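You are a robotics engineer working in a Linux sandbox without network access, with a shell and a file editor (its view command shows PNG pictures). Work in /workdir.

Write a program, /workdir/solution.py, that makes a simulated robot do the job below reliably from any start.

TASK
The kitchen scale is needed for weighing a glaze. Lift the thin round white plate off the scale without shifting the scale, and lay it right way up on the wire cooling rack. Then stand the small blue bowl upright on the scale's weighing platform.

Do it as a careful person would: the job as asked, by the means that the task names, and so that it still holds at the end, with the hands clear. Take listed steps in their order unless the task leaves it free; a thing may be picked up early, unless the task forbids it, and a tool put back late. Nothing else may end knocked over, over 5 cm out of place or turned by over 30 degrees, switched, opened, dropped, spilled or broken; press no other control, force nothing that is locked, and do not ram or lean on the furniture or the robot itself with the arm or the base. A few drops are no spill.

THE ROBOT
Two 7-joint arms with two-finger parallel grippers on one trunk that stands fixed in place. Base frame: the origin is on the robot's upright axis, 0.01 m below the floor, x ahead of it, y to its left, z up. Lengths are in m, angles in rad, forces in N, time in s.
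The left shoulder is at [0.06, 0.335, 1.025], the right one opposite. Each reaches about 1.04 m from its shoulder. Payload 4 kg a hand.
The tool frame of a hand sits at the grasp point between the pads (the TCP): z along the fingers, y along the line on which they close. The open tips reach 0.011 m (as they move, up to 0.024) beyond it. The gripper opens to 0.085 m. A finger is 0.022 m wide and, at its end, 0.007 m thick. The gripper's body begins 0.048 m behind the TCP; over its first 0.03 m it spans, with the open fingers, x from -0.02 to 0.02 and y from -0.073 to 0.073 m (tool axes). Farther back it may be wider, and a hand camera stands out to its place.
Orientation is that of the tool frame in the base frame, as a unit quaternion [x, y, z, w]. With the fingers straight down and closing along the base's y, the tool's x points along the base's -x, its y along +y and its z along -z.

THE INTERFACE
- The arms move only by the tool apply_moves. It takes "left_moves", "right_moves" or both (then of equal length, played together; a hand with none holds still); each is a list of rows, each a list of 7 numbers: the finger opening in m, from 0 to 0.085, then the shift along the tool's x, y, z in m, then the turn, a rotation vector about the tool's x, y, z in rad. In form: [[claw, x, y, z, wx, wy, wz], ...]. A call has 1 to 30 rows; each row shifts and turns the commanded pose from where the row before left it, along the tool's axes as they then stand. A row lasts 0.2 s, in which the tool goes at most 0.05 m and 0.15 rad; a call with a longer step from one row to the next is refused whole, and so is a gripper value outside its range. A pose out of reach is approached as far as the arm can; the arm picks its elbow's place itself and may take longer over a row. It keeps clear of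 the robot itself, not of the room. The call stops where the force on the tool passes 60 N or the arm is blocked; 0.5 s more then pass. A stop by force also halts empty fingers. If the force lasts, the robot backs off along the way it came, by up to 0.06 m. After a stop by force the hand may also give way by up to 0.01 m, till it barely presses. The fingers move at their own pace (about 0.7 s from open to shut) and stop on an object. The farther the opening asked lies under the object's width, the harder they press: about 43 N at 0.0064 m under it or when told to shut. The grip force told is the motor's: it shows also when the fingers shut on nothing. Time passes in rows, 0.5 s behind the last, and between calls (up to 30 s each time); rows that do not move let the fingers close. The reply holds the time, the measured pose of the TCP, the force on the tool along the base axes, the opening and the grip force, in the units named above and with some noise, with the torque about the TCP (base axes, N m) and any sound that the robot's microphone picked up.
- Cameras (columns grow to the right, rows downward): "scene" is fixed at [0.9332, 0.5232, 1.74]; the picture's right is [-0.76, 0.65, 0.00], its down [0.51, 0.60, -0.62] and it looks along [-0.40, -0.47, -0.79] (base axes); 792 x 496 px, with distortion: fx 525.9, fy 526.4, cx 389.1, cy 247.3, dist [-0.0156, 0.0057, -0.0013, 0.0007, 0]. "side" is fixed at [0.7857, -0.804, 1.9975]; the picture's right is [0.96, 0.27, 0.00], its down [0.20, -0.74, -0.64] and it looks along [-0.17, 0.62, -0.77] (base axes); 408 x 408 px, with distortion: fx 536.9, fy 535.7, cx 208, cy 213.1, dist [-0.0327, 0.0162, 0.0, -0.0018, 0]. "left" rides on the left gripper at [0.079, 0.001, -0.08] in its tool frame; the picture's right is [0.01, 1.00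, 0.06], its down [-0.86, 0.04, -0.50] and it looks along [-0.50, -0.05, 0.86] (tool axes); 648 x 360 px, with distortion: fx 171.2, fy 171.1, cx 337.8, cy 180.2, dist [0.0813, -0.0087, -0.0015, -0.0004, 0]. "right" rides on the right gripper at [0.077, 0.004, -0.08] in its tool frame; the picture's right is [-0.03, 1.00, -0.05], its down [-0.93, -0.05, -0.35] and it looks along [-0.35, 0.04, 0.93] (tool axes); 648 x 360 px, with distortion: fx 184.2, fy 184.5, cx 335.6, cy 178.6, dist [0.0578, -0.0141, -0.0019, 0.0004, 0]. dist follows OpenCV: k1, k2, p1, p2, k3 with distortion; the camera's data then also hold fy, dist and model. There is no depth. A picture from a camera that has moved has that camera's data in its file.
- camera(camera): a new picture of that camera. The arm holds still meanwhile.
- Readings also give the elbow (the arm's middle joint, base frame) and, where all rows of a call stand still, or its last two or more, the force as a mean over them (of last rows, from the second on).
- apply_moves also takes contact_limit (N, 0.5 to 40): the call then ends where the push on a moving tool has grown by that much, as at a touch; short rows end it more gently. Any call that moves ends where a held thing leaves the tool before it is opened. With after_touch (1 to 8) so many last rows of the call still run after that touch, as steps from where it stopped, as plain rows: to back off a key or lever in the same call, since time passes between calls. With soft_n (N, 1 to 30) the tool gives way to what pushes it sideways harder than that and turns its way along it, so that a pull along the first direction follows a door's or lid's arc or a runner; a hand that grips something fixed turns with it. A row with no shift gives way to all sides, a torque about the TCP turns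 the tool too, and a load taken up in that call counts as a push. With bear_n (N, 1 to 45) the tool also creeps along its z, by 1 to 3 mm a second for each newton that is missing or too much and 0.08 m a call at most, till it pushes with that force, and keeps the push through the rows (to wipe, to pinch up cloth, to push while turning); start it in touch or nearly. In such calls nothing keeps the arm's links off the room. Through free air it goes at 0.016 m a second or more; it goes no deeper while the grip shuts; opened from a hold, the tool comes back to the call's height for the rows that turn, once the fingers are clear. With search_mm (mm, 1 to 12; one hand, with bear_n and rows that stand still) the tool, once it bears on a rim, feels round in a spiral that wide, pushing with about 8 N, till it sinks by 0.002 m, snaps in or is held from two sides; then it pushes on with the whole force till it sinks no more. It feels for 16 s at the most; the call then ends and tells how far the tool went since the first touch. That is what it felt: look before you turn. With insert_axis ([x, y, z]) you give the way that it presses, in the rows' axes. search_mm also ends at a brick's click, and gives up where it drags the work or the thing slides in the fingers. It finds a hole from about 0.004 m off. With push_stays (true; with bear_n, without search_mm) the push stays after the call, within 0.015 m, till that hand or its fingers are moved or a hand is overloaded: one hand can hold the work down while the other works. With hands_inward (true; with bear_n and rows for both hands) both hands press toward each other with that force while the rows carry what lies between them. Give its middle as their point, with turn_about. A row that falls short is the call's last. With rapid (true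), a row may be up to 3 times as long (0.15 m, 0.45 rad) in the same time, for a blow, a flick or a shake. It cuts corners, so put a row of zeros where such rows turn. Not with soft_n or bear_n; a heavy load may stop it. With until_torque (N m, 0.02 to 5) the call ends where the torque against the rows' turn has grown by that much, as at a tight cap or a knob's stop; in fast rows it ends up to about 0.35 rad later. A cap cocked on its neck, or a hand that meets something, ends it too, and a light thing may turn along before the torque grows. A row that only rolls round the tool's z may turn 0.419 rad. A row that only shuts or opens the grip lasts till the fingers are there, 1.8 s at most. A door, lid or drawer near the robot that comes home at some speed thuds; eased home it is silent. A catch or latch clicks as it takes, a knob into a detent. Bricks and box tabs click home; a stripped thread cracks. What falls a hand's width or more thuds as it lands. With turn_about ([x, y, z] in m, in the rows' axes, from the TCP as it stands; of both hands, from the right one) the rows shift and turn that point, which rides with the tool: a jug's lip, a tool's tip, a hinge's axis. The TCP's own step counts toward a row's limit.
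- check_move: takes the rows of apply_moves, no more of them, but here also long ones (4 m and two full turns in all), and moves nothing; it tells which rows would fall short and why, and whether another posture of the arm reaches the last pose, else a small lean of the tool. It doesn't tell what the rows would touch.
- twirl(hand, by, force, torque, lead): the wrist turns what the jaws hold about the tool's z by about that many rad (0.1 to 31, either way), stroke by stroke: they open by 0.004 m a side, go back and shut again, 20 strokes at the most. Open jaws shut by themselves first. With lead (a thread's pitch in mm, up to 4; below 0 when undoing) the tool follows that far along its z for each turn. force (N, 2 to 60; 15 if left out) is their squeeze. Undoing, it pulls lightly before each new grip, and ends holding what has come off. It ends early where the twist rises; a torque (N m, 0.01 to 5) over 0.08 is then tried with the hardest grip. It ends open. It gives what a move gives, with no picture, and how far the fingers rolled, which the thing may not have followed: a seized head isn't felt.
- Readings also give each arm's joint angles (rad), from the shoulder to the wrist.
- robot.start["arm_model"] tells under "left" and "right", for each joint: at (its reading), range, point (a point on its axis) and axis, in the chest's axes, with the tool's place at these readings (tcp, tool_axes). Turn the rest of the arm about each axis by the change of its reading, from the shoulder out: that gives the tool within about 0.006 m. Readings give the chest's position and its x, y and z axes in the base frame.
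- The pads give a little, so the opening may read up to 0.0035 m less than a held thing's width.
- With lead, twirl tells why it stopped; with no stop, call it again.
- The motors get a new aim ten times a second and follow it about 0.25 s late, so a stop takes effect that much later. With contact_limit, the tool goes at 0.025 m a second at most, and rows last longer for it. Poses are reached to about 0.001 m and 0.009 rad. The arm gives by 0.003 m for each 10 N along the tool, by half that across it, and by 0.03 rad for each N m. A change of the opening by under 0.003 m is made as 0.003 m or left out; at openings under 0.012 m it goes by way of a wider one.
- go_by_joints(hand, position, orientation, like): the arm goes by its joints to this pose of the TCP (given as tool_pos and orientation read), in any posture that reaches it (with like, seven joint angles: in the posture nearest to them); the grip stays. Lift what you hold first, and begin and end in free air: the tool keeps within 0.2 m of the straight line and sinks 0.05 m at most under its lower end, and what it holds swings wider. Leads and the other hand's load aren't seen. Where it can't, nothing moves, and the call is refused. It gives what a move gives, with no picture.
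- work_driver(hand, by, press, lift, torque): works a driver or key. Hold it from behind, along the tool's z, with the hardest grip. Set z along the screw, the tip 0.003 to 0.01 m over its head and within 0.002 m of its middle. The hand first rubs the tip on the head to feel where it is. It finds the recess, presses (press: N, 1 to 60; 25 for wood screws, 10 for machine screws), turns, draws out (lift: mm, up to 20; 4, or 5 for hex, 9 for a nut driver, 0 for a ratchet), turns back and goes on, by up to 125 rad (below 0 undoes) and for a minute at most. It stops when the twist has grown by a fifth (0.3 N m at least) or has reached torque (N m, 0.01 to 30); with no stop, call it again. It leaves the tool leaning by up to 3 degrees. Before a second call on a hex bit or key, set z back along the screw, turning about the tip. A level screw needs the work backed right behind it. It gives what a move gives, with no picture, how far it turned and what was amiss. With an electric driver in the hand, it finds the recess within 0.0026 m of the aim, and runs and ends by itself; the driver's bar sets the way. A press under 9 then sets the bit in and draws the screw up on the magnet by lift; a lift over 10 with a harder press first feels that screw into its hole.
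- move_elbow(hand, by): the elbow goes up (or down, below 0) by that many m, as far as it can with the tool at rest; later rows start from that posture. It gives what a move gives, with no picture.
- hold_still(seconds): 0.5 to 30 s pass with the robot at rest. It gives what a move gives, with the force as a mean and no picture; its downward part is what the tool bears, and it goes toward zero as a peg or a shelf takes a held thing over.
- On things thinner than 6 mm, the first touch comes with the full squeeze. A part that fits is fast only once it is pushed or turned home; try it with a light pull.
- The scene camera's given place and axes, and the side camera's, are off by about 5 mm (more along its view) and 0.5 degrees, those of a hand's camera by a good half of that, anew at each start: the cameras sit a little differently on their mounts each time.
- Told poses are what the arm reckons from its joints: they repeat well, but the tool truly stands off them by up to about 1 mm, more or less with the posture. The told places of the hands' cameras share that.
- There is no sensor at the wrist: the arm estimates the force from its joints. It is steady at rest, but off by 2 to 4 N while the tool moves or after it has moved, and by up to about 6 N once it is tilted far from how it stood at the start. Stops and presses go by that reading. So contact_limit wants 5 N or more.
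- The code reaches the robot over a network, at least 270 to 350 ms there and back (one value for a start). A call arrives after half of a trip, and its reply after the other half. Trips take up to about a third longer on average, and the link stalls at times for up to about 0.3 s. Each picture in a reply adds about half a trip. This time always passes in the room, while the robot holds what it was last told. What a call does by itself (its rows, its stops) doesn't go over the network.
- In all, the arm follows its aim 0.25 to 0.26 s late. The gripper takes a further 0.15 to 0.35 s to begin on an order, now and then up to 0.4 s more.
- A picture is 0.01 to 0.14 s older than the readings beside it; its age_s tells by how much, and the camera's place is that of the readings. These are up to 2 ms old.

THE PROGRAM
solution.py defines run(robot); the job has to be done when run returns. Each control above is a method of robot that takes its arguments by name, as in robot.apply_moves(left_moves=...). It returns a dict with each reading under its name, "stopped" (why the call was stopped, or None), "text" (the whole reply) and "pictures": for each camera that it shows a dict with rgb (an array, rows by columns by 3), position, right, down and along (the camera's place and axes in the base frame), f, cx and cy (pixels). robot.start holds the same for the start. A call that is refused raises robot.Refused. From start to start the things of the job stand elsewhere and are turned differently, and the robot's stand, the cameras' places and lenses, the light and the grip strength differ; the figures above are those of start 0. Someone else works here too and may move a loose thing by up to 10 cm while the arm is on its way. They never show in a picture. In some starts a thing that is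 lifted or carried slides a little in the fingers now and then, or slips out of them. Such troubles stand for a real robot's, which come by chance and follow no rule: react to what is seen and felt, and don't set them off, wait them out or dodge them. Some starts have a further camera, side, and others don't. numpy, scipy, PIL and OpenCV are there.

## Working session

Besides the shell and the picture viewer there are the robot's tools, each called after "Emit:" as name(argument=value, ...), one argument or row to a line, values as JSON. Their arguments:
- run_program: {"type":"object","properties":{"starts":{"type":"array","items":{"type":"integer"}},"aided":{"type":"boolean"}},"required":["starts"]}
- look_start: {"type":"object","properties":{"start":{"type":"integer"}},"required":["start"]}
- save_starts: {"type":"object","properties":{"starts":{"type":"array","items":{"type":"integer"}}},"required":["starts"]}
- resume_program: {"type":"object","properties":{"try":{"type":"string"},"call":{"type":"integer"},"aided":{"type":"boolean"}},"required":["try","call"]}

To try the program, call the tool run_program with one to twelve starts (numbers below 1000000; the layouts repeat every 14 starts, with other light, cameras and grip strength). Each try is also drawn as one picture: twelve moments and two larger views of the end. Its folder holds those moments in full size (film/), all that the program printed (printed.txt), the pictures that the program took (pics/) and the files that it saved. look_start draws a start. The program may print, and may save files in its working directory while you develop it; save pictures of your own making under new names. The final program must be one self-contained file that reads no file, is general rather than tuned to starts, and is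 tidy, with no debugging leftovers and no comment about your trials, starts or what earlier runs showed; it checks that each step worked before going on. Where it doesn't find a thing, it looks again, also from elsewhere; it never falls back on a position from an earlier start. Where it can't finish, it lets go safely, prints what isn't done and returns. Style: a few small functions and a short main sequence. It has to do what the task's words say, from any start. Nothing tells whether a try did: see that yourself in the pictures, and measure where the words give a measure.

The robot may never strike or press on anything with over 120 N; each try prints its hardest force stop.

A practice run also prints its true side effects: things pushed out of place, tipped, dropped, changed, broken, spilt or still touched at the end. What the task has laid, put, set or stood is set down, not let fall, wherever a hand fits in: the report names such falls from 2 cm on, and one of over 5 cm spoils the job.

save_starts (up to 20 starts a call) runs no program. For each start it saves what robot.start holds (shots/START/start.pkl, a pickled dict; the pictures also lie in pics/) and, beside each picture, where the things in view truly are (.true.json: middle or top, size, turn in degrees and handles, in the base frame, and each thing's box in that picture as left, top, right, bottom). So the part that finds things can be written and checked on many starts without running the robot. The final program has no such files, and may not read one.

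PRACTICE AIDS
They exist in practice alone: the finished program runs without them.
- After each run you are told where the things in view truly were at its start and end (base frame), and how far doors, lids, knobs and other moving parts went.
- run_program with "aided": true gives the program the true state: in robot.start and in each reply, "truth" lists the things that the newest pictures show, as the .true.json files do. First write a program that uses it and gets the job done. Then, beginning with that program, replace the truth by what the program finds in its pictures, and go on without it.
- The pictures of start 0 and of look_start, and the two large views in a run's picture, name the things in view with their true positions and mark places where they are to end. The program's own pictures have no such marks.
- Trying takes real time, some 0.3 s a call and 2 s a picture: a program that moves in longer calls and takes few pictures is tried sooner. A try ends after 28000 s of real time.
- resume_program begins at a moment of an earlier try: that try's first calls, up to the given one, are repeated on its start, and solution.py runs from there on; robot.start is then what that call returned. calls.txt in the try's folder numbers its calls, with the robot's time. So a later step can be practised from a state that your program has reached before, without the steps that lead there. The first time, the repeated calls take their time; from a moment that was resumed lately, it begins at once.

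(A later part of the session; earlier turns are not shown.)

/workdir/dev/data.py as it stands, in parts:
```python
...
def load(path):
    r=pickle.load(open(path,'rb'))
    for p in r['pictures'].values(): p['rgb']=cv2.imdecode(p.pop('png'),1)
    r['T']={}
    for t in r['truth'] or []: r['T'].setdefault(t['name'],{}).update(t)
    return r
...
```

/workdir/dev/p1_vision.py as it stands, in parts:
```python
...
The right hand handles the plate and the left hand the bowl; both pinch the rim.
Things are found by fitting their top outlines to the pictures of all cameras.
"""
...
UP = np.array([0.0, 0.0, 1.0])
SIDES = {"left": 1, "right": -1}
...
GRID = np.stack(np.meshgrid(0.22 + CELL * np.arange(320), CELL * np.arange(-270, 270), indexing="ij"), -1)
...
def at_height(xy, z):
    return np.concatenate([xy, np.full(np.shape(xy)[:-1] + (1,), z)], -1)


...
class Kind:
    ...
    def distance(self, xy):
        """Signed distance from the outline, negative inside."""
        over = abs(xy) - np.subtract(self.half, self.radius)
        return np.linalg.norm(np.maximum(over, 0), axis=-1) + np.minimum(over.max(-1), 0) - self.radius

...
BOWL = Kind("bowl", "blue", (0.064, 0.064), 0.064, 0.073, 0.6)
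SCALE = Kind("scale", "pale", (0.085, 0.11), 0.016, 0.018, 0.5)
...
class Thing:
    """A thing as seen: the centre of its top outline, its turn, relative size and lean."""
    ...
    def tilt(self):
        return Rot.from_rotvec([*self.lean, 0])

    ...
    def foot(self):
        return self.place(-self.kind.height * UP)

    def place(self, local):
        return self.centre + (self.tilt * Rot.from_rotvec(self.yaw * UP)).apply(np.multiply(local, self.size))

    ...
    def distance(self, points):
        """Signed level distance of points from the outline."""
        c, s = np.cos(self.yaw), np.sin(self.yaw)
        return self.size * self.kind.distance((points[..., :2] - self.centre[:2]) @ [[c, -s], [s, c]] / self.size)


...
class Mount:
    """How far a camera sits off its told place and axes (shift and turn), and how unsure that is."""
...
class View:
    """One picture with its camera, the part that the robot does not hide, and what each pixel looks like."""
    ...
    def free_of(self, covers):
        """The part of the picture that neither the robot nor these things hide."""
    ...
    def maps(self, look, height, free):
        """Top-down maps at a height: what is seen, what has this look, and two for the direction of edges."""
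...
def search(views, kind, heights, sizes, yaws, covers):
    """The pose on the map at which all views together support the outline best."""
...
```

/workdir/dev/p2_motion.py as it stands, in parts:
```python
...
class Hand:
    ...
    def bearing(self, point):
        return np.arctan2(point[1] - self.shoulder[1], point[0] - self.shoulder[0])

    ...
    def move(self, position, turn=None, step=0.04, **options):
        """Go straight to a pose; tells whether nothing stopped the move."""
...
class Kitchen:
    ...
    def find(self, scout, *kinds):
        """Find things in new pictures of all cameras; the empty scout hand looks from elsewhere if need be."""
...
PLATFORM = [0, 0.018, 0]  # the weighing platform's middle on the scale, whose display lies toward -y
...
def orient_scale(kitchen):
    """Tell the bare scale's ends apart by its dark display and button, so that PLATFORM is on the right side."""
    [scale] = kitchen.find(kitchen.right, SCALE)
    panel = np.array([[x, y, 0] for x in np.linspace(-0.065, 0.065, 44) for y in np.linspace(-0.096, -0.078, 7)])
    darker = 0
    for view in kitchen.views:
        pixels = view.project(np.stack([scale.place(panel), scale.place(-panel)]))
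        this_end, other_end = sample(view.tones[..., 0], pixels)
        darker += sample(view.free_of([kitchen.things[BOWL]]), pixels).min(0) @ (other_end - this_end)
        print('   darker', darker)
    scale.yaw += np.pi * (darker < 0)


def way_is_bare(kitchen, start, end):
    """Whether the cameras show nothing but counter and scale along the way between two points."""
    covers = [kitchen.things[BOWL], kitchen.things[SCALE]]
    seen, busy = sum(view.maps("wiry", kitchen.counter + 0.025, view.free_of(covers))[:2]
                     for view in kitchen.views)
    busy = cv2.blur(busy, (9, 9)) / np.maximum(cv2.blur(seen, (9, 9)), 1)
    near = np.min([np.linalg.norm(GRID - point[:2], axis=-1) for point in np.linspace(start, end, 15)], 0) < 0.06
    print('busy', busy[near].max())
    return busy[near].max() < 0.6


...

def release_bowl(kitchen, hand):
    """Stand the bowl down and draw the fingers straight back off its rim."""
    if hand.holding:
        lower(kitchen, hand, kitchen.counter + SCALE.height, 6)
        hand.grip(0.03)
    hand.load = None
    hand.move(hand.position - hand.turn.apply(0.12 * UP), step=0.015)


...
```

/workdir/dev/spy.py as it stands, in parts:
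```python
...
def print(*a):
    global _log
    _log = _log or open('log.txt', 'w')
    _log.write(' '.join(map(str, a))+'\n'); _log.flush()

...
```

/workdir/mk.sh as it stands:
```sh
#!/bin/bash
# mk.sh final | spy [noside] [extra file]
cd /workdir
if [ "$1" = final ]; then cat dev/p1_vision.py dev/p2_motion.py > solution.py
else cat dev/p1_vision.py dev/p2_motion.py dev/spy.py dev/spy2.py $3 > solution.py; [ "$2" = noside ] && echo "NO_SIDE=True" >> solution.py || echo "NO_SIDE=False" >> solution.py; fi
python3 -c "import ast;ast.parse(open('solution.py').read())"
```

Emit:
run_program(
  starts=[20,21,22,24,25,26,27,29,30,31,32,33],
  aided=true,
)

```text
start 20: the program ran to its end; ended at 185 s after 121 calls; force stops 0; side effects: none; picture: runs/011_start20/film.png
truly, at the start (base frame, m): side plate middle [0.632, 0.067, 0.923], turned -160.0 degrees; cooling rack top [0.722, -0.246, 0.914], turned -7.0 degrees; small bowl middle [0.456, 0.459, 0.932], turned 103.0 degrees; kitchen scale pan top [0.632, 0.067, 0.913], turned -160.0 degrees; kitchen scale tare button middle [0.545, 0.145, 0.914], slid to -0.0 (shut 0.0, open 0.002); kitchen scale middle [0.626, 0.084, 0.904], turned -160.0 degrees; whisk middle [0.721, 0.37, 0.922], turned -82.0 degrees
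truly, at the end (base frame, m): side plate middle [0.72, -0.238, 0.923], turned 173.0 degrees; cooling rack top [0.722, -0.246, 0.913], turned -7.0 degrees; small bowl middle [0.634, 0.067, 0.95], turned 103.0 degrees; kitchen scale pan top [0.632, 0.067, 0.913], turned -160.0 degrees; kitchen scale tare button middle [0.545, 0.145, 0.914], slid to -0.0 (shut 0.0, open 0.002); kitchen scale middle [0.626, 0.084, 0.904], turned -160.0 degrees; cooling rack middle [0.722, -0.246, 0.904], turned -7.0 degrees; whisk middle [0.721, 0.37, 0.922], turned -82.0 degrees
truly, parts that move: kitchen scale tare button slides from 0 (shut) to 2 (open) mm: -0 at the start, -0 to -0 on the way, -0 at the end
Done: the plate lies on the rack and the bowl stands on the scale.

start 21: the program ran to its end; ended at 188 s after 121 calls; force stops 0; side effects: none; picture: runs/011_start21/film.png
truly, at the start (base frame, m): side plate middle [0.686, -0.017, 0.921], turned 176.0 degrees; cooling rack top [0.79, -0.317, 0.911], turned -171.0 degrees; small bowl middle [0.697, 0.356, 0.93], turned -60.0 degrees; kitchen scale pan top [0.686, -0.017, 0.911], turned 176.0 degrees; kitchen scale tare button middle [0.638, 0.09, 0.912], slid to -0.0 (shut 0.0, open 0.002)
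truly, at the end (base frame, m): side plate middle [0.782, -0.31, 0.921], turned 151.0 degrees; cooling rack top [0.79, -0.318, 0.911], turned -171.0 degrees; small bowl middle [0.687, -0.02, 0.948], turned -62.0 degrees; kitchen scale pan top [0.686, -0.017, 0.911], turned 176.0 degrees; kitchen scale tare button middle [0.638, 0.09, 0.912], slid to -0.0 (shut 0.0, open 0.002); kitchen scale middle [0.687, 0.001, 0.902], turned 176.0 degrees; cooling rack middle [0.79, -0.318, 0.902], turned -171.0 degrees; whisk middle [0.798, 0.287, 0.92], turned -104.0 degrees
truly, parts that move: kitchen scale tare button slides from 0 (shut) to 2 (open) mm: -0 at the start, -0 to -0 on the way, -0 at the end
Done: the plate lies on the rack and the bowl stands on the scale.

start 22: the program ran to its end; ended at 179 s after 121 calls; force stops 0; side effects: none; picture: runs/011_start22/film.png
truly, at the start (base frame, m): side plate middle [0.696, -0.014, 0.918], turned 170.0 degrees; cooling rack top [0.746, -0.328, 0.908], turned 2.0 degrees; small bowl middle [0.696, 0.305, 0.927], turned -142.0 degrees; kitchen scale pan top [0.696, -0.014, 0.908], turned 170.0 degrees; kitchen scale tare button middle [0.661, 0.098, 0.909], slid to -0.0 (shut 0.0, open 0.002); kitchen scale middle [0.7, 0.004, 0.899], turned 170.0 degrees; cooling rack middle [0.746, -0.328, 0.899], turned 2.0 degrees
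truly, at the end (base frame, m): side plate middle [0.736, -0.317, 0.918], turned 144.0 degrees; cooling rack top [0.747, -0.328, 0.908], turned 2.0 degrees; small bowl middle [0.697, -0.012, 0.945], turned -138.0 degrees; kitchen scale pan top [0.696, -0.014, 0.908], turned 170.0 degrees; kitchen scale tare button middle [0.661, 0.098, 0.909], slid to -0.0 (shut 0.0, open 0.002); kitchen scale middle [0.7, 0.004, 0.899], turned 170.0 degrees; cooling rack middle [0.747, -0.328, 0.899], turned 2.0 degrees; whisk middle [0.828, 0.265, 0.917], turned -130.0 degrees
truly, parts that move: kitchen scale tare button slides from 0 (shut) to 2 (open) mm: -0 at the start, -0 to -0 on the way, -0 at the end
Done: the plate lies on the rack and the bowl stands on the scale.

start 24: the program ran to its end; ended at 189 s after 121 calls; force stops 0; side effects: none; picture: runs/011_start24/film.png
truly, at the start (base frame, m): side plate middle [0.789, -0.024, 0.919], turned 175.0 degrees; cooling rack top [0.744, -0.316, 0.909], turned -178.0 degrees; small bowl middle [0.66, 0.28, 0.928], turned 104.0 degrees; kitchen scale pan top [0.789, -0.024, 0.909], turned 175.0 degrees
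truly, at the end (base frame, m): side plate middle [0.74, -0.315, 0.919], turned 153.0 degrees; cooling rack top [0.744, -0.316, 0.909], turned -178.0 degrees; small bowl middle [0.789, -0.019, 0.946], turned 101.0 degrees; kitchen scale pan top [0.789, -0.024, 0.909], turned 175.0 degrees; kitchen scale tare button middle [0.744, 0.085, 0.91], slid to -0.0 (shut 0.0, open 0.002); cooling rack middle [0.744, -0.316, 0.9], turned -178.0 degrees; kitchen scale middle [0.791, -0.006, 0.9], turned 175.0 degrees; whisk middle [0.887, 0.261, 0.918], turned -80.0 degrees
truly, parts that move: kitchen scale tare button slides from 0 (shut) to 2 (open) mm: -0 at the start, -0 to -0 on the way, -0 at the end
Done: the plate lies on the rack and the bowl stands on the scale.

start 25: the program ran to its end; ended at 184 s after 121 calls; force stops 0; side effects: none; picture: runs/011_start25/film.png
truly, at the start (base frame, m): side plate middle [0.696, -0.056, 0.92], turned 174.0 degrees; cooling rack top [0.635, -0.282, 0.91], turned 173.0 degrees; small bowl middle [0.644, 0.159, 0.928], turned -180.0 degrees; kitchen scale pan top [0.696, -0.056, 0.91], turned 174.0 degrees; kitchen scale tare button middle [0.653, 0.054, 0.911], slid to -0.0 (shut 0.0, open 0.002); kitchen scale middle [0.698, -0.038, 0.901], turned 174.0 degrees; cooling rack middle [0.635, -0.282, 0.901], turned 173.0 degrees
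truly, at the end (base frame, m): side plate middle [0.643, -0.283, 0.92], turned 150.0 degrees; cooling rack top [0.635, -0.282, 0.91], turned 173.0 degrees; small bowl middle [0.698, -0.057, 0.946], turned 179.0 degrees; kitchen scale pan top [0.696, -0.056, 0.91], turned 174.0 degrees; cooling rack middle [0.635, -0.282, 0.901], turned 173.0 degrees; kitchen scale tare button middle [0.653, 0.054, 0.911], slid to -0.0 (shut 0.0, open 0.002); kitchen scale middle [0.698, -0.038, 0.901], turned 174.0 degrees; whisk middle [0.827, 0.24, 0.918], turned -82.0 degrees
truly, parts that move: kitchen scale tare button slides from 0 (shut) to 2 (open) mm: -0 at the start, -0 to -0 on the way, -0 at the end
Done: the plate lies on the rack and the bowl stands on the scale.

start 26: the program ran to its end; ended at 188 s after 127 calls; force stops 0; side effects: none; picture: runs/011_start26/film.png
truly, at the start (base frame, m): side plate middle [0.685, 0.088, 0.931], turned -160.0 degrees; cooling rack top [0.743, -0.262, 0.921], turned -2.0 degrees; small bowl middle [0.518, 0.342, 0.94], turned 22.0 degrees; kitchen scale pan top [0.685, 0.088, 0.921], turned -160.0 degrees; kitchen scale tare button middle [0.598, 0.167, 0.922], slid to -0.0 (shut 0.0, open 0.002); kitchen scale middle [0.679, 0.105, 0.912], turned -160.0 degrees; cooling rack middle [0.743, -0.262, 0.912], turned -2.0 degrees
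truly, at the end (base frame, m): side plate middle [0.737, -0.235, 0.931], turned -176.0 degrees; cooling rack top [0.743, -0.262, 0.921], turned -3.0 degrees; small bowl middle [0.69, 0.087, 0.958], turned 25.0 degrees; kitchen scale pan top [0.685, 0.088, 0.921], turned -160.0 degrees; kitchen scale tare button middle [0.598, 0.167, 0.922], slid to -0.0 (shut 0.0, open 0.002); kitchen scale middle [0.679, 0.105, 0.912], turned -160.0 degrees; cooling rack middle [0.743, -0.262, 0.912], turned -3.0 degrees; whisk middle [0.816, 0.387, 0.93], turned -92.0 degrees
truly, parts that move: kitchen scale tare button slides from 0 (shut) to 2 (open) mm: -0 at the start, -0 to -0 on the way, -0 at the end
Done: the plate lies on the rack and the bowl stands on the scale.

start 27: the program ran to its end; ended at 188 s after 121 calls; force stops 0; side effects: none; picture: runs/011_start27/film.png
truly, at the start (base frame, m): side plate middle [0.699, -0.008, 0.931], turned -171.0 degrees; cooling rack top [0.693, -0.324, 0.922], turned -156.0 degrees; small bowl middle [0.556, 0.316, 0.94], turned 39.0 degrees; kitchen scale pan top [0.699, -0.008, 0.921], turned -171.0 degrees; kitchen scale tare button middle [0.629, 0.086, 0.922], slid to -0.0 (shut 0.0, open 0.002); kitchen scale middle [0.696, 0.009, 0.912], turned -171.0 degrees; cooling rack middle [0.693, -0.324, 0.913], turned -156.0 degrees; whisk middle [0.778, 0.279, 0.93], turned -128.0 degrees
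truly, at the end (base frame, m): side plate middle [0.693, -0.318, 0.932], turned 163.0 degrees; cooling rack top [0.693, -0.325, 0.922], turned -156.0 degrees; small bowl middle [0.702, -0.006, 0.958], turned 42.0 degrees; kitchen scale pan top [0.699, -0.008, 0.921], turned -171.0 degrees; kitchen scale tare button middle [0.629, 0.086, 0.922], slid to -0.0 (shut 0.0, open 0.002); cooling rack middle [0.693, -0.325, 0.913], turned -156.0 degrees; kitchen scale middle [0.696, 0.009, 0.912], turned -171.0 degrees; whisk middle [0.778, 0.279, 0.93], turned -128.0 degrees; measuring jug middle [0.915, 0.225, 0.976], turned -41.0 degrees
truly, parts that move: kitchen scale tare button slides from 0 (shut) to 2 (open) mm: -0 at the start, -0 to -0 on the way, -0 at the end
Done: the plate lies on the rack and the bowl stands on the scale.

start 29: the program ran to its end; ended at 186 s after 126 calls; force stops 0; side effects: none; picture: runs/011_start29/film.png
truly, at the start (base frame, m): side plate middle [0.726, 0.025, 0.919], turned -169.0 degrees; cooling rack top [0.675, -0.315, 0.909], turned -40.0 degrees; small bowl middle [0.61, 0.307, 0.928], turned 170.0 degrees; kitchen scale pan top [0.726, 0.025, 0.909], turned -169.0 degrees; kitchen scale tare button middle [0.652, 0.116, 0.91], slid to -0.0 (shut 0.0, open 0.002)
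truly, at the end (base frame, m): side plate middle [0.674, -0.308, 0.919], turned 165.0 degrees; cooling rack top [0.675, -0.316, 0.909], turned -40.0 degrees; small bowl middle [0.726, 0.027, 0.946], turned 168.0 degrees; kitchen scale pan top [0.726, 0.025, 0.909], turned -169.0 degrees; kitchen scale tare button middle [0.652, 0.116, 0.91], slid to -0.0 (shut 0.0, open 0.002); cooling rack middle [0.675, -0.316, 0.9], turned -40.0 degrees; kitchen scale middle [0.723, 0.043, 0.9], turned -169.0 degrees; whisk middle [0.864, 0.29, 0.918], turned -140.0 degrees
truly, parts that move: kitchen scale tare button slides from 0 (shut) to 2 (open) mm: -0 at the start, -0 to -0 on the way, -0 at the end
Done: the plate lies on the rack and the bowl stands on the scale.

start 30: the program ran to its end; ended at 184 s after 121 calls; force stops 0; side effects: none; picture: runs/011_start30/film.png
truly, at the start (base frame, m): side plate middle [0.68, 0.015, 0.93], turned -175.0 degrees; cooling rack top [0.739, -0.25, 0.921], turned -163.0 degrees; small bowl middle [0.636, 0.375, 0.939], turned 102.0 degrees; kitchen scale pan top [0.68, 0.015, 0.92], turned -175.0 degrees; kitchen scale tare button middle [0.615, 0.113, 0.921], slid to -0.0 (shut 0.0, open 0.002); kitchen scale middle [0.678, 0.033, 0.911], turned -175.0 degrees
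truly, at the end (base frame, m): side plate middle [0.737, -0.244, 0.931], turned 164.0 degrees; cooling rack top [0.739, -0.251, 0.921], turned -163.0 degrees; small bowl middle [0.68, 0.016, 0.957], turned 105.0 degrees; kitchen scale pan top [0.68, 0.015, 0.92], turned -175.0 degrees; kitchen scale tare button middle [0.615, 0.113, 0.921], slid to -0.0 (shut 0.0, open 0.002); cooling rack middle [0.739, -0.251, 0.912], turned -163.0 degrees; kitchen scale middle [0.678, 0.033, 0.911], turned -175.0 degrees; whisk middle [0.761, 0.301, 0.929], turned -124.0 degrees; measuring jug middle [0.904, 0.264, 0.975], turned -87.0 degrees
truly, parts that move: kitchen scale tare button slides from 0 (shut) to 2 (open) mm: -0 at the start, -0 to -0 on the way, -0 at the end
Done: the plate lies on the rack and the bowl stands on the scale.

start 31: the program ran to its end; ended at 184 s after 121 calls; force stops 0; side effects: none; picture: runs/011_start31/film.png
truly, at the start (base frame, m): side plate middle [0.763, 0.055, 0.938], turned 171.0 degrees; cooling rack top [0.755, -0.289, 0.928], turned 154.0 degrees; small bowl middle [0.583, 0.303, 0.946], turned 169.0 degrees; kitchen scale pan top [0.763, 0.055, 0.928], turned 171.0 degrees
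truly, at the end (base frame, m): side plate middle [0.757, -0.281, 0.938], turned 146.0 degrees; cooling rack top [0.755, -0.29, 0.928], turned 154.0 degrees; small bowl middle [0.767, 0.056, 0.964], turned 165.0 degrees; kitchen scale pan top [0.763, 0.055, 0.928], turned 171.0 degrees; kitchen scale tare button middle [0.725, 0.166, 0.929], slid to -0.0 (shut 0.0, open 0.002); cooling rack middle [0.755, -0.29, 0.919], turned 154.0 degrees; kitchen scale middle [0.766, 0.072, 0.919], turned 171.0 degrees
truly, parts that move: kitchen scale tare button slides from 0 (shut) to 2 (open) mm: -0 at the start, -0 to -0 on the way, -0 at the end
Done: the plate lies on the rack and the bowl stands on the scale.

start 32: the program ran to its end; ended at 195 s after 133 calls; force stops 0; side effects: none; picture: runs/011_start32/film.png
truly, at the start (base frame, m): side plate middle [0.684, 0.082, 0.923], turned -170.0 degrees; cooling rack top [0.732, -0.216, 0.914], turned -2.0 degrees; small bowl middle [0.531, 0.475, 0.932], turned 16.0 degrees; kitchen scale pan top [0.684, 0.082, 0.913], turned -170.0 degrees; cooling rack middle [0.732, -0.216, 0.905], turned -2.0 degrees; kitchen scale middle [0.681, 0.1, 0.904], turned -170.0 degrees; kitchen scale tare button middle [0.611, 0.174, 0.914], slid to -0.0 (shut 0.0, open 0.002)
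truly, at the end (base frame, m): side plate middle [0.725, -0.211, 0.924], turned 168.0 degrees; cooling rack top [0.732, -0.216, 0.914], turned -2.0 degrees; small bowl middle [0.687, 0.082, 0.95], turned 19.0 degrees; kitchen scale pan top [0.684, 0.082, 0.913], turned -170.0 degrees; kitchen scale tare button middle [0.611, 0.174, 0.914], slid to -0.0 (shut 0.0, open 0.002); cooling rack middle [0.732, -0.216, 0.905], turned -2.0 degrees; kitchen scale middle [0.681, 0.1, 0.904], turned -170.0 degrees; whisk middle [0.756, 0.419, 0.922], turned -68.0 degrees
truly, parts that move: kitchen scale tare button slides from 0 (shut) to 2 (open) mm: -0 at the start, -0 to -0 on the way, -0 at the end
Done: the plate lies on the rack and the bowl stands on the scale.

start 33: the program ran to its end; ended at 194 s after 127 calls; force stops 0; side effects: none; picture: runs/011_start33/film.png
truly, at the start (base frame, m): side plate middle [0.649, -0.012, 0.933], turned -177.0 degrees; cooling rack top [0.635, -0.333, 0.923], turned -15.0 degrees; small bowl middle [0.511, 0.435, 0.941], turned -129.0 degrees; kitchen scale pan top [0.649, -0.012, 0.923], turned -177.0 degrees; kitchen scale tare button middle [0.588, 0.088, 0.924], slid to -0.0 (shut 0.0, open 0.002); cooling rack middle [0.635, -0.333, 0.914], turned -15.0 degrees; kitchen scale middle [0.648, 0.005, 0.914], turned -177.0 degrees
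truly, at the end (base frame, m): side plate middle [0.634, -0.328, 0.933], turned 153.0 degrees; cooling rack top [0.636, -0.333, 0.923], turned -15.0 degrees; small bowl middle [0.648, -0.015, 0.959], turned -128.0 degrees; kitchen scale pan top [0.649, -0.012, 0.923], turned -177.0 degrees; kitchen scale tare button middle [0.588, 0.088, 0.924], slid to -0.0 (shut 0.0, open 0.002); cooling rack middle [0.636, -0.333, 0.914], turned -15.0 degrees; kitchen scale middle [0.648, 0.005, 0.914], turned -177.0 degrees; whisk middle [0.748, 0.268, 0.931], turned -143.0 degrees; measuring jug middle [0.89, 0.223, 0.977], turned -148.0 degrees
truly, parts that move: kitchen scale tare button slides from 0 (shut) to 2 (open) mm: -0 at the start, -0 to -0 on the way, -0 at the end
Done: the plate lies on the rack and the bowl stands on the scale.
```

```bash
cd /workdir && python3 dev/sumlog.py 011; sed -n '/>> pick_up_plate/,/<< plate_is/p' runs/011_start26/log.txt | cut -c1-150 | tail -42
```

```text
011_start20 t 182.8 | plate 0.85/2 bowl 0.89/4 scale 0.86/1 rack 0.41/12 | way_is_bare! [0.82] [-94, -157, -203, -274] Done: th
011_start21 t 185.4 | plate 0.94/2 bowl 0.87/2 scale 0.86/2 rack 0.42/11 | way_is_bare! [0.95] [-62, -116, -194, -249] Done: th
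011_start22 t 177.2 | plate 0.89/2 bowl 0.86/3 scale 0.92/2 rack 0.44/16 | way_is_bare! [0.95] [-76, -133, -208, -279] Done: th
011_start24 t 186.6 | plate 0.90/1 bowl 0.88/2 scale 0.85/2 rack 0.48/10 | way_is_bare! [0.72] [-79, -136, -209, -293] Done: th
         TEXT ['left hand out of reach, approached as far as the arm can: row 22 (row 22: joint 4 at its end (1 is at the shoulder); short by 0.006 m and 0.0 rad)']
011_start25 t 182.0 | plate 0.93/1 bowl 0.88/3 scale 0.71/3 rack 0.46/8 | way_is_bare! [0.82] [-81, -159, -211, -302] Done: th
011_start26 t 185.9 | plate 0.91/2 bowl 0.80/2 scale 0.86/1 rack 0.43/16 |  [0.6] [-79, -143, -163, -240] Done: th
011_start27 t 185.9 | plate 0.91/1 bowl 0.80/2 scale 0.71/2 rack 0.52/7 | way_is_bare! [0.82] [-85, -150, -231, -317] Done: th
011_start29 t 184.3 | plate 0.90/2 bowl 0.89/2 scale 0.89/2 rack 0.54/9 | way_is_bare! [0.66] [-54, -117, -128, -213] Done: th
011_start30 t 182.2 | plate 0.93/1 bowl 0.86/3 scale 0.88/2 rack 0.43/10 | way_is_bare! [1.0] [-78, -137, -216, -266] Done: th
011_start31 t 181.4 | plate 0.89/1 bowl 0.91/2 scale 0.86/1 rack 0.39/11 | way_is_bare! [0.83] [-85, -164, -167, -252] Done: th
011_start32 t 193.3 | plate 0.91/2 bowl 0.67/20 scale 0.83/1 rack 0.52/6 | way_is_bare! [0.67] [-87, -159, -179, -245] Done: th
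011_start33 t 191.8 | plate 0.89/4 bowl 0.85/4 scale 0.89/2 rack 0.43/6 | way_is_bare! [1.0] [-67, -127, -184, -221] Done: th
      true side plate [0.667, 0.082, 0.932, -160.0, 1] [0.92, 0.944]
#39 r t=62.5 p=[0.5655, 0.0449, 0.9484] F=[-0.5, 1.4, -0.1] w=0.02 q=[0.3, 0.8, -0.9, 2.1, 2.3, 1.2, -0.7] 
      true side plate [0.667, 0.082, 0.931, -160.0, 0] [0.921, 0.941]
#40 r t=64.7 p=[0.5371, 0.0346, 0.9483] F=[0.9, 1.6, -0.8] w=0.02 q=[0.3, 0.8, -0.9, 2.2, 2.3, 1.2, -0.8] 
#41 r t=66.3 p=[0.5377, 0.0343, 0.9785] F=[-1.5, 1.4, -1.0] w=0.02 q=[0.2, 0.7, -1.0, 2.1, 2.2, 1.2, -0.7] 
   PINCH heading 6 dip 27 firm True room 0.0103
#42 r t=67.7 p=[0.5286, 0.0679, 0.9744] F=[0.2, 1.3, 0.2] w=0.02 q=[0.5, 0.8, -0.9, 1.9, 1.9, 1.4, -0.7] 
   SEE@46 plate score 0.97 size 1.002 err [-0.4 -0.2  0.8] tilt 0.1/0
#47 r t=72.5 p=[0.5367, 0.0687, 0.9454] F=[-1.5, 2.4, -0.3] w=0.02 q=[0.5, 0.9, -0.9, 1.9, 2.0, 1.4, -0.8] 
#48 r t=75.8 p=[0.573, 0.0729, 0.9422] F=[-1.6, 2.3, -0.1] w=0.02 q=[0.5, 0.9, -0.8, 1.8, 2.0, 1.3, -0.7] 
#49 r t=77.6 p=[0.5725, 0.0731, 0.9427] F=[-1.2, 1.3, -0.7] w=0.0048 q=[0.5, 0.9, -0.8, 1.8, 2.1, 1.4, -0.7] 
      true side plate [0.668, 0.082, 0.932, -160.0, 1] [0.919, 0.946]
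#50 r t=79.8 p=[0.5735, 0.0724, 0.9674] F=[-1.6, 3.5, -4.6] w=0.0044 q=[0.5, 0.9, -0.9, 1.8, 2.0, 1.3, -0.7] 
      true side plate [0.669, 0.082, 0.952, -160.0, 5] [0.931, 0.973]
<< pick_up_plate True
>> carry_plate
   SEE@54 plate score 0.97 size 1.002 err [-0.4 -0.7  1.5] tilt 4.6/5
   SEE@54 rack score 0.43 size 1.000 err [-13.   10.    0.6] yaw 7
#55 r t=89.6 p=[0.6402, -0.2162, 0.9684] F=[-1.8, 2.1, -3.6] w=0.0048 q=[0.1, 0.7, -0.8, 2.0, 2.0, 1.3, -0.9] 
      true side plate [0.738, -0.236, 0.956, -175.0, 6] [0.935, 0.977]
   SEE@59 plate score 0.91 size 1.002 err [ 0.2 -1.4  1.5] tilt 5.7/6
   SEE@59 rack score 0.44 size 1.000 err [-4.  16.   0.6] yaw 2
<< carry_plate True
>> release_plate
#60 r t=94.8 p=[0.6409, -0.2152, 0.9637] F=[-2.7, 1.3, -0.1] w=0.0044 q=[0.0, 0.7, -0.8, 2.0, 1.8, 1.2, -0.7] 
      true side plate [0.736, -0.234, 0.94, -175.0, 11] [0.905, 0.976]
#61 r t=98.4 p=[0.64, -0.2144, 0.9438] F=[-2.3, 3.7, 2.7] w=0.0056 q=[0.0, 0.8, -0.8, 2.0, 1.9, 1.3, -0.8] stopped in row 14 (right hand): TOUCH
      true side plate [0.737, -0.235, 0.934, -176.0, 4] [0.915, 0.954]
#62 r t=99.8 p=[0.6409, -0.2155, 0.9517] F=[-0.4, 2.6, 0.0] w=0.0052 q=[0.0, 0.7, -0.8, 2.0, 1.9, 1.2, -0.7] 
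      true side plate [0.738, -0.236, 0.936, -176.0, 6] [0.914, 0.958]
#63 r t=101.4 p=[0.6407, -0.2156, 0.9509] F=[-0.7, 0.2, -1.6] w=0.02 q=[0.0, 0.7, -0.8, 2.0, 1.9, 1.2, -0.7] 
      true side plate [0.737, -0.235, 0.931, -176.0, 0] [0.921, 0.942]
#64 r t=104.8 p=[0.5944, -0.1976, 0.9505] F=[-0.5, -0.5, 0.0] w=0.02 q=[0.1, 0.7, -0.8, 2.1, 1.8, 1.3, -0.8] 
#65 r t=106.4 p=[0.5943, -0.1967, 1.0508] F=[-1.6, 1.3, -0.7] w=0.02 q=[-0.0, 0.5, -0.9, 1.9, 1.6, 1.2, -0.5] 
<< release_plate None
>> plate_is_on_rack
#66 r t=108.2 p=[0.5939, -0.1967, 1.1036] F=[-1.9, 0.4, -0.2] w=0.0852 q=[-0.1, 0.4, -1.0, 1.8, 1.5, 1.2, -0.3] 
#67 r t=111.1 p=[0.6016, -0.2727, 1.1801] F=[-1.4, 0.2, -0.2] w=0.0852 q=[-0.7, 0.7, -1.7, 1.3, 1.0, 1.4, 1.0] 
#68 r t=112.9 p=[0.6022, -0.2732, 1.1823] F=[-1.8, 2.4, -0.3] w=0.0852 q=[-0.7, 0.7, -1.7, 1.3, 1.0, 1.4, 1.0] 
   SEE@72 plate score 0.95 size 1.002 err [ 0.5 -1.   0.5] tilt 0.3/0
   SEE@72 rack score 0.43 size 1.000 err [-4.   1.   0.6] yaw 3
<< plate_is_on_rack True
```

```bash
cd /workdir && cat > dev/t5.py <<'EOF'
import sys,time,glob,re; sys.path.insert(0,'dev')
from p1_vision import *; from data import *
def true_thing(kind,T):
    c=np.array(T['centre']); c[2]+=kind.height/2; return Thing(kind,c,np.radians(T['yaw']))
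ims=[]
for d in sorted(glob.glob('runs/011_*')):
    L=open(d+'/log.txt').read()
    n=int(re.search(r'>> carry_bowl\n(?:.*true.*\n)*\s+SEE@(\d+)',L).group(1))
    recs=[load(f'{d}/rec_{k:03d}.pkl') for k in range(n-3,n+1)]
    T={}
    for r in recs: T.update(r['T'])
    views=[View(p,Mount(c in SIDES),r['read']) for r in recs for c,p in r['pictures'].items()]
    covers=[true_thing(BOWL,T['small bowl']),true_thing(SCALE,T['kitchen scale'])]
    seen,busy=sum(v.maps('wiry',covers[1].foot[2]+0.028,cv2.erode(v.free_of(covers),np.ones((13,13))))[:2] for v in views)
    busy=cv2.blur(busy,(9,9))/np.maximum(cv2.blur(seen,(9,9)),1)
    near=np.min([np.linalg.norm(GRID-p[:2],axis=-1) for p in np.linspace(covers[0].centre,covers[1].centre,15)],0)<0.06
    im=cv2.cvtColor(np.uint8(busy*255),cv2.COLOR_GRAY2BGR); im[busy>0.6,0]=0
    im[cv2.morphologyEx(np.uint8(near),cv2.MORPH_GRADIENT,np.ones((2,2)))>0]=(0,0,255)
    im=np.ascontiguousarray(im[40:270,200:480][::-1,::-1]); cv2.putText(im,f'{d[9:]} {busy[near].max():.2f}',(3,15),0,0.5,(0,255,0),1); ims.append(im)
cv2.imwrite('dbg/busy.png',np.vstack([np.hstack(ims[k:k+4]) for k in range(0,12,4)]))
EOF
python3 dev/t5.py
```

```text
(no output)
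```

View /workdir/dbg/busy.png

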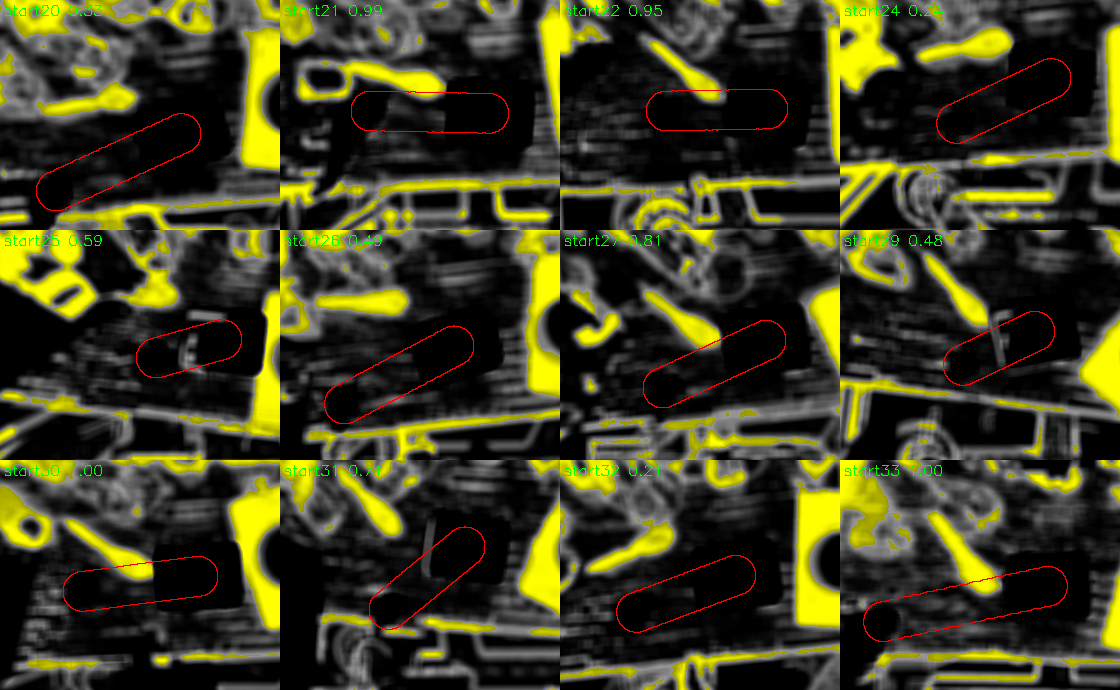

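```bash
cd /workdir && python3 - <<'EOF'
s=open('dev/p2_motion.py').read()
a=s.index('def way_is_bare'); b=s.index('def release_bowl')
s=s[:a]+'''def route(kitchen, bowl, scale):
    """Two points for the bowl's foot to pass: low round whatever lies on the counter, or else over it."""
    seen, busy = sum(view.maps("wiry", kitchen.counter + 0.028, cv2.erode(view.free_of([bowl, scale]), np.ones((13, 13))))
                     for view in kitchen.views)[:2]
    busy = cv2.blur(busy, (9, 9)) / np.maximum(cv2.blur(seen, (9, 9)), 1)
    clutter = GRID[(busy > 0.65) & (bowl.distance(GRID) > 0.005) & (scale.distance(GRID) > 0.005)]
    straight = np.linspace(bowl.foot, at_height(scale.centre[:2], bowl.foot[2]), 4)
    sideways = np.cross(UP, straight[3] - straight[0]) / max(np.linalg.norm(straight[3] - straight[0]), 0.01)
    for aside in sorted(np.arange(-4, 5) * 0.02, key=abs):
        corners = straight + np.outer([0, aside, aside, 0], sideways)
        path = np.linspace(corners[:-1, :2], corners[1:, :2], 10).reshape(-1, 1, 2)
        if (np.linalg.norm(path - clutter, axis=-1) > 0.06).all():
            print('busy', aside)
            return corners[1:3]
    print('busy', 9)
    return straight[[0, 3]] + 0.03 * UP


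def carry_bowl(kitchen, hand):
    """Carry the bowl, level, over the weighing platform."""
    def bring(foot):
        held = kitchen.things[BOWL]
        turn = Rot.from_rotvec((hand.bearing(foot) - hand.heading) * UP) * held.tilt.inv()
        return hand.holding and hand.move(foot + turn.apply(hand.position - held.foot), turn * hand.turn, step=0.015)

    bowl, scale = kitchen.find(kitchen.right, BOWL, SCALE)
    if not all(map(bring, route(kitchen, bowl, scale))):
        return False
    for _ in range(4):
        if not bring(scale.place(PLATFORM) + 0.015 * UP):
            return False
        bowl, scale = kitchen.find(kitchen.right, BOWL, SCALE)
        if np.linalg.norm((bowl.foot - scale.place(PLATFORM))[:2]) < 0.007 and bowl.tilt.magnitude() < 0.1:
            break
    return hand.holding


'''+s[b:]
s=s.replace("        print('   darker', darker)\n","")
open('dev/p2_motion.py','w').write(s)
s=open('dev/spy2.py').read().replace(' way_is_bare','')
open('dev/spy2.py','w').write(s)
EOF
./mk.sh spy noside; sed -n '/>> pick_up_bowl/,/<< pick_up_bowl/p' runs/011_start32/log.txt | cut -c1-150; for s in 26 29 33; do echo $s; sed -n '/>> pick_up_bowl/,/<< bowl_is/p' runs/011_start$s/log.txt | grep -v "^#" | cut -c1-100 | head -16; done
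```

```text
>> pick_up_bowl
#94 l t=142.1 p=[0.4586, 0.4554, 1.0955] F=[0.3, 1.0, -0.6] w=0.0359 q=[0.3, 0.1, 0.7, 1.7, -0.1, 1.2, 1.7] 
#95 l t=143.7 p=[0.4589, 0.4548, 1.0175] F=[0.9, 1.9, -0.6] w=0.0359 q=[0.3, 0.1, 0.7, 1.9, -0.1, 0.9, 1.7] 
      true small bowl [0.54, 0.458, 0.932, 16.0, 0] [0.895, 0.968]
      true small bowl [0.558, 0.424, 0.932, 17.0, 0] [0.895, 0.968]
      true small bowl [0.573, 0.395, 0.932, 16.0, 0] [0.895, 0.968]
   SEE@99 bowl score 0.67 size 0.975 err [ -5.4  19.8 -11.4] tilt 0.4/0
#100 l t=149.1 p=[0.4583, 0.4543, 1.0975] F=[1.7, 1.4, -0.4] w=0.0359 q=[0.3, 0.1, 0.6, 1.7, -0.1, 1.2, 1.7] 
#101 l t=150.3 p=[0.4943, 0.4029, 1.0954] F=[0.9, 1.6, 0.6] w=0.0359 q=[0.3, 0.1, 0.6, 1.6, -0.1, 1.2, 1.7] 
#102 l t=152.1 p=[0.4942, 0.403, 1.007] F=[0.5, 1.4, 0.8] w=0.0359 q=[0.3, 0.2, 0.6, 1.8, -0.2, 0.9, 1.7] 
   SEE@106 bowl score 0.90 size 0.975 err [-0.4  1.6 -0.3] tilt 1.3/0
#107 l t=155.6 p=[0.4996, 0.3896, 1.0184] F=[0.1, 1.5, 0.3] w=0.0359 q=[0.3, 0.2, 0.5, 1.8, -0.2, 0.9, 1.8] 
   SEE@111 bowl score 0.89 size 0.975 err [-1.2  0.8  0.3] tilt 1.7/0
#112 l t=160.9 p=[0.5125, 0.389, 0.9655] F=[1.1, 2.2, 0.5] w=0.0359 q=[0.3, 0.3, 0.5, 1.9, -0.3, 0.8, 1.8] 
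#113 l t=162.7 p=[0.5126, 0.3885, 0.9663] F=[1.0, 3.0, 1.6] w=0.0051 q=[0.3, 0.3, 0.5, 1.9, -0.3, 0.8, 1.8] 
      true small bowl [0.571, 0.397, 0.932, 18.0, 0] [0.895, 0.968]
#114 l t=164.7 p=[0.5121, 0.3883, 1.0012] F=[0.8, 1.1, -2.5] w=0.0051 q=[0.3, 0.2, 0.5, 1.8, -0.2, 0.9, 1.8] 
      true small bowl [0.57, 0.397, 0.965, 19.0, 2] [0.927, 1.004]
<< pick_up_bowl True
26
>> pick_up_bowl
      true small bowl [0.511, 0.401, 0.94, 22.0, 0] [0.903, 0.976]
      true small bowl [0.508, 0.431, 0.94, 22.0, 0] [0.903, 0.976]
   SEE@99 bowl score 0.92 size 0.989 err [ 0.1 -0.7 -0.4] tilt 1.1/0
   SEE@106 bowl score 0.90 size 0.989 err [ 0.2 -0.5 -1.3] tilt 0.8/0
      true small bowl [0.506, 0.433, 0.94, 25.0, 1] [0.902, 0.977]
      true small bowl [0.505, 0.433, 0.976, 26.0, 1] [0.938, 1.014]
<< pick_up_bowl True
>> carry_bowl
   SEE@113 bowl score 0.94 size 0.989 err [ 0.3 -0.  -1.3] tilt 0.4/1
   SEE@113 scale score 0.97 size 1.006 err [ 1.3 -0.1  0.5] yaw -0
>> way_is_bare
busy 0.59711415
<< way_is_bare True
      true small bowl [0.689, 0.088, 0.97, 26.0, 2] [0.931, 1.009]
   SEE@118 bowl score 0.80 size 0.989 err [ 0.6 -1.7  0.3] tilt 1.9/2
29
>> pick_up_bowl
      true small bowl [0.61, 0.304, 0.928, 170.0, 0] [0.891, 0.964]
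      true small bowl [0.623, 0.258, 0.928, 170.0, 0] [0.891, 0.964]
   SEE@99 bowl score 0.95 size 0.973 err [-1.1  0.5 -2. ] tilt 0.7/0
   SEE@104 bowl score 0.91 size 0.973 err [-0.8 -0.  -2.1] tilt 0.6/0
      true small bowl [0.621, 0.257, 0.928, 169.0, 1] [0.89, 0.965]
      true small bowl [0.621, 0.256, 0.965, 168.0, 0] [0.927, 1.002]
<< pick_up_bowl True
>> carry_bowl
   SEE@111 bowl score 0.89 size 0.973 err [-1.4 -0.3 -1.7] tilt 0.8/0
   SEE@111 scale score 0.97 size 0.993 err [-2.3  1.5  1.4] yaw 0
>> way_is_bare
busy 0.66417265
<< way_is_bare False
      true small bowl [0.621, 0.257, 0.995, 168.0, 0] [0.957, 1.032]
      true small bowl [0.725, 0.028, 0.995, 168.0, 1] [0.958, 1.032]
33
>> pick_up_bowl
      true small bowl [0.52, 0.452, 0.941, -129.0, 0] [0.905, 0.978]
      true small bowl [0.54, 0.489, 0.941, -128.0, 0] [0.905, 0.978]
      true small bowl [0.544, 0.496, 0.941, -128.0, 0] [0.905, 0.978]
   SEE@99 bowl score 0.93 size 0.976 err [-2.4 -4.1  1.5] tilt 0.6/0
   SEE@104 bowl score 0.93 size 0.976 err [-0.3 -0.5  0.2] tilt 0.4/0
      true small bowl [0.542, 0.495, 0.941, -128.0, 0] [0.905, 0.978]
      true small bowl [0.542, 0.496, 0.976, -128.0, 1] [0.937, 1.014]
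<< pick_up_bowl True
>> carry_bowl
   SEE@111 bowl score 0.93 size 0.976 err [ 0.3  0.2 -1.5] tilt 1.2/1
   SEE@111 scale score 0.99 size 1.001 err [-0.2 -0.7  0.4] yaw -0
>> way_is_bare
busy 0.9994045
<< way_is_bare False
      true small bowl [0.542, 0.495, 1.006, -128.0, 1] [0.967, 1.044]
```

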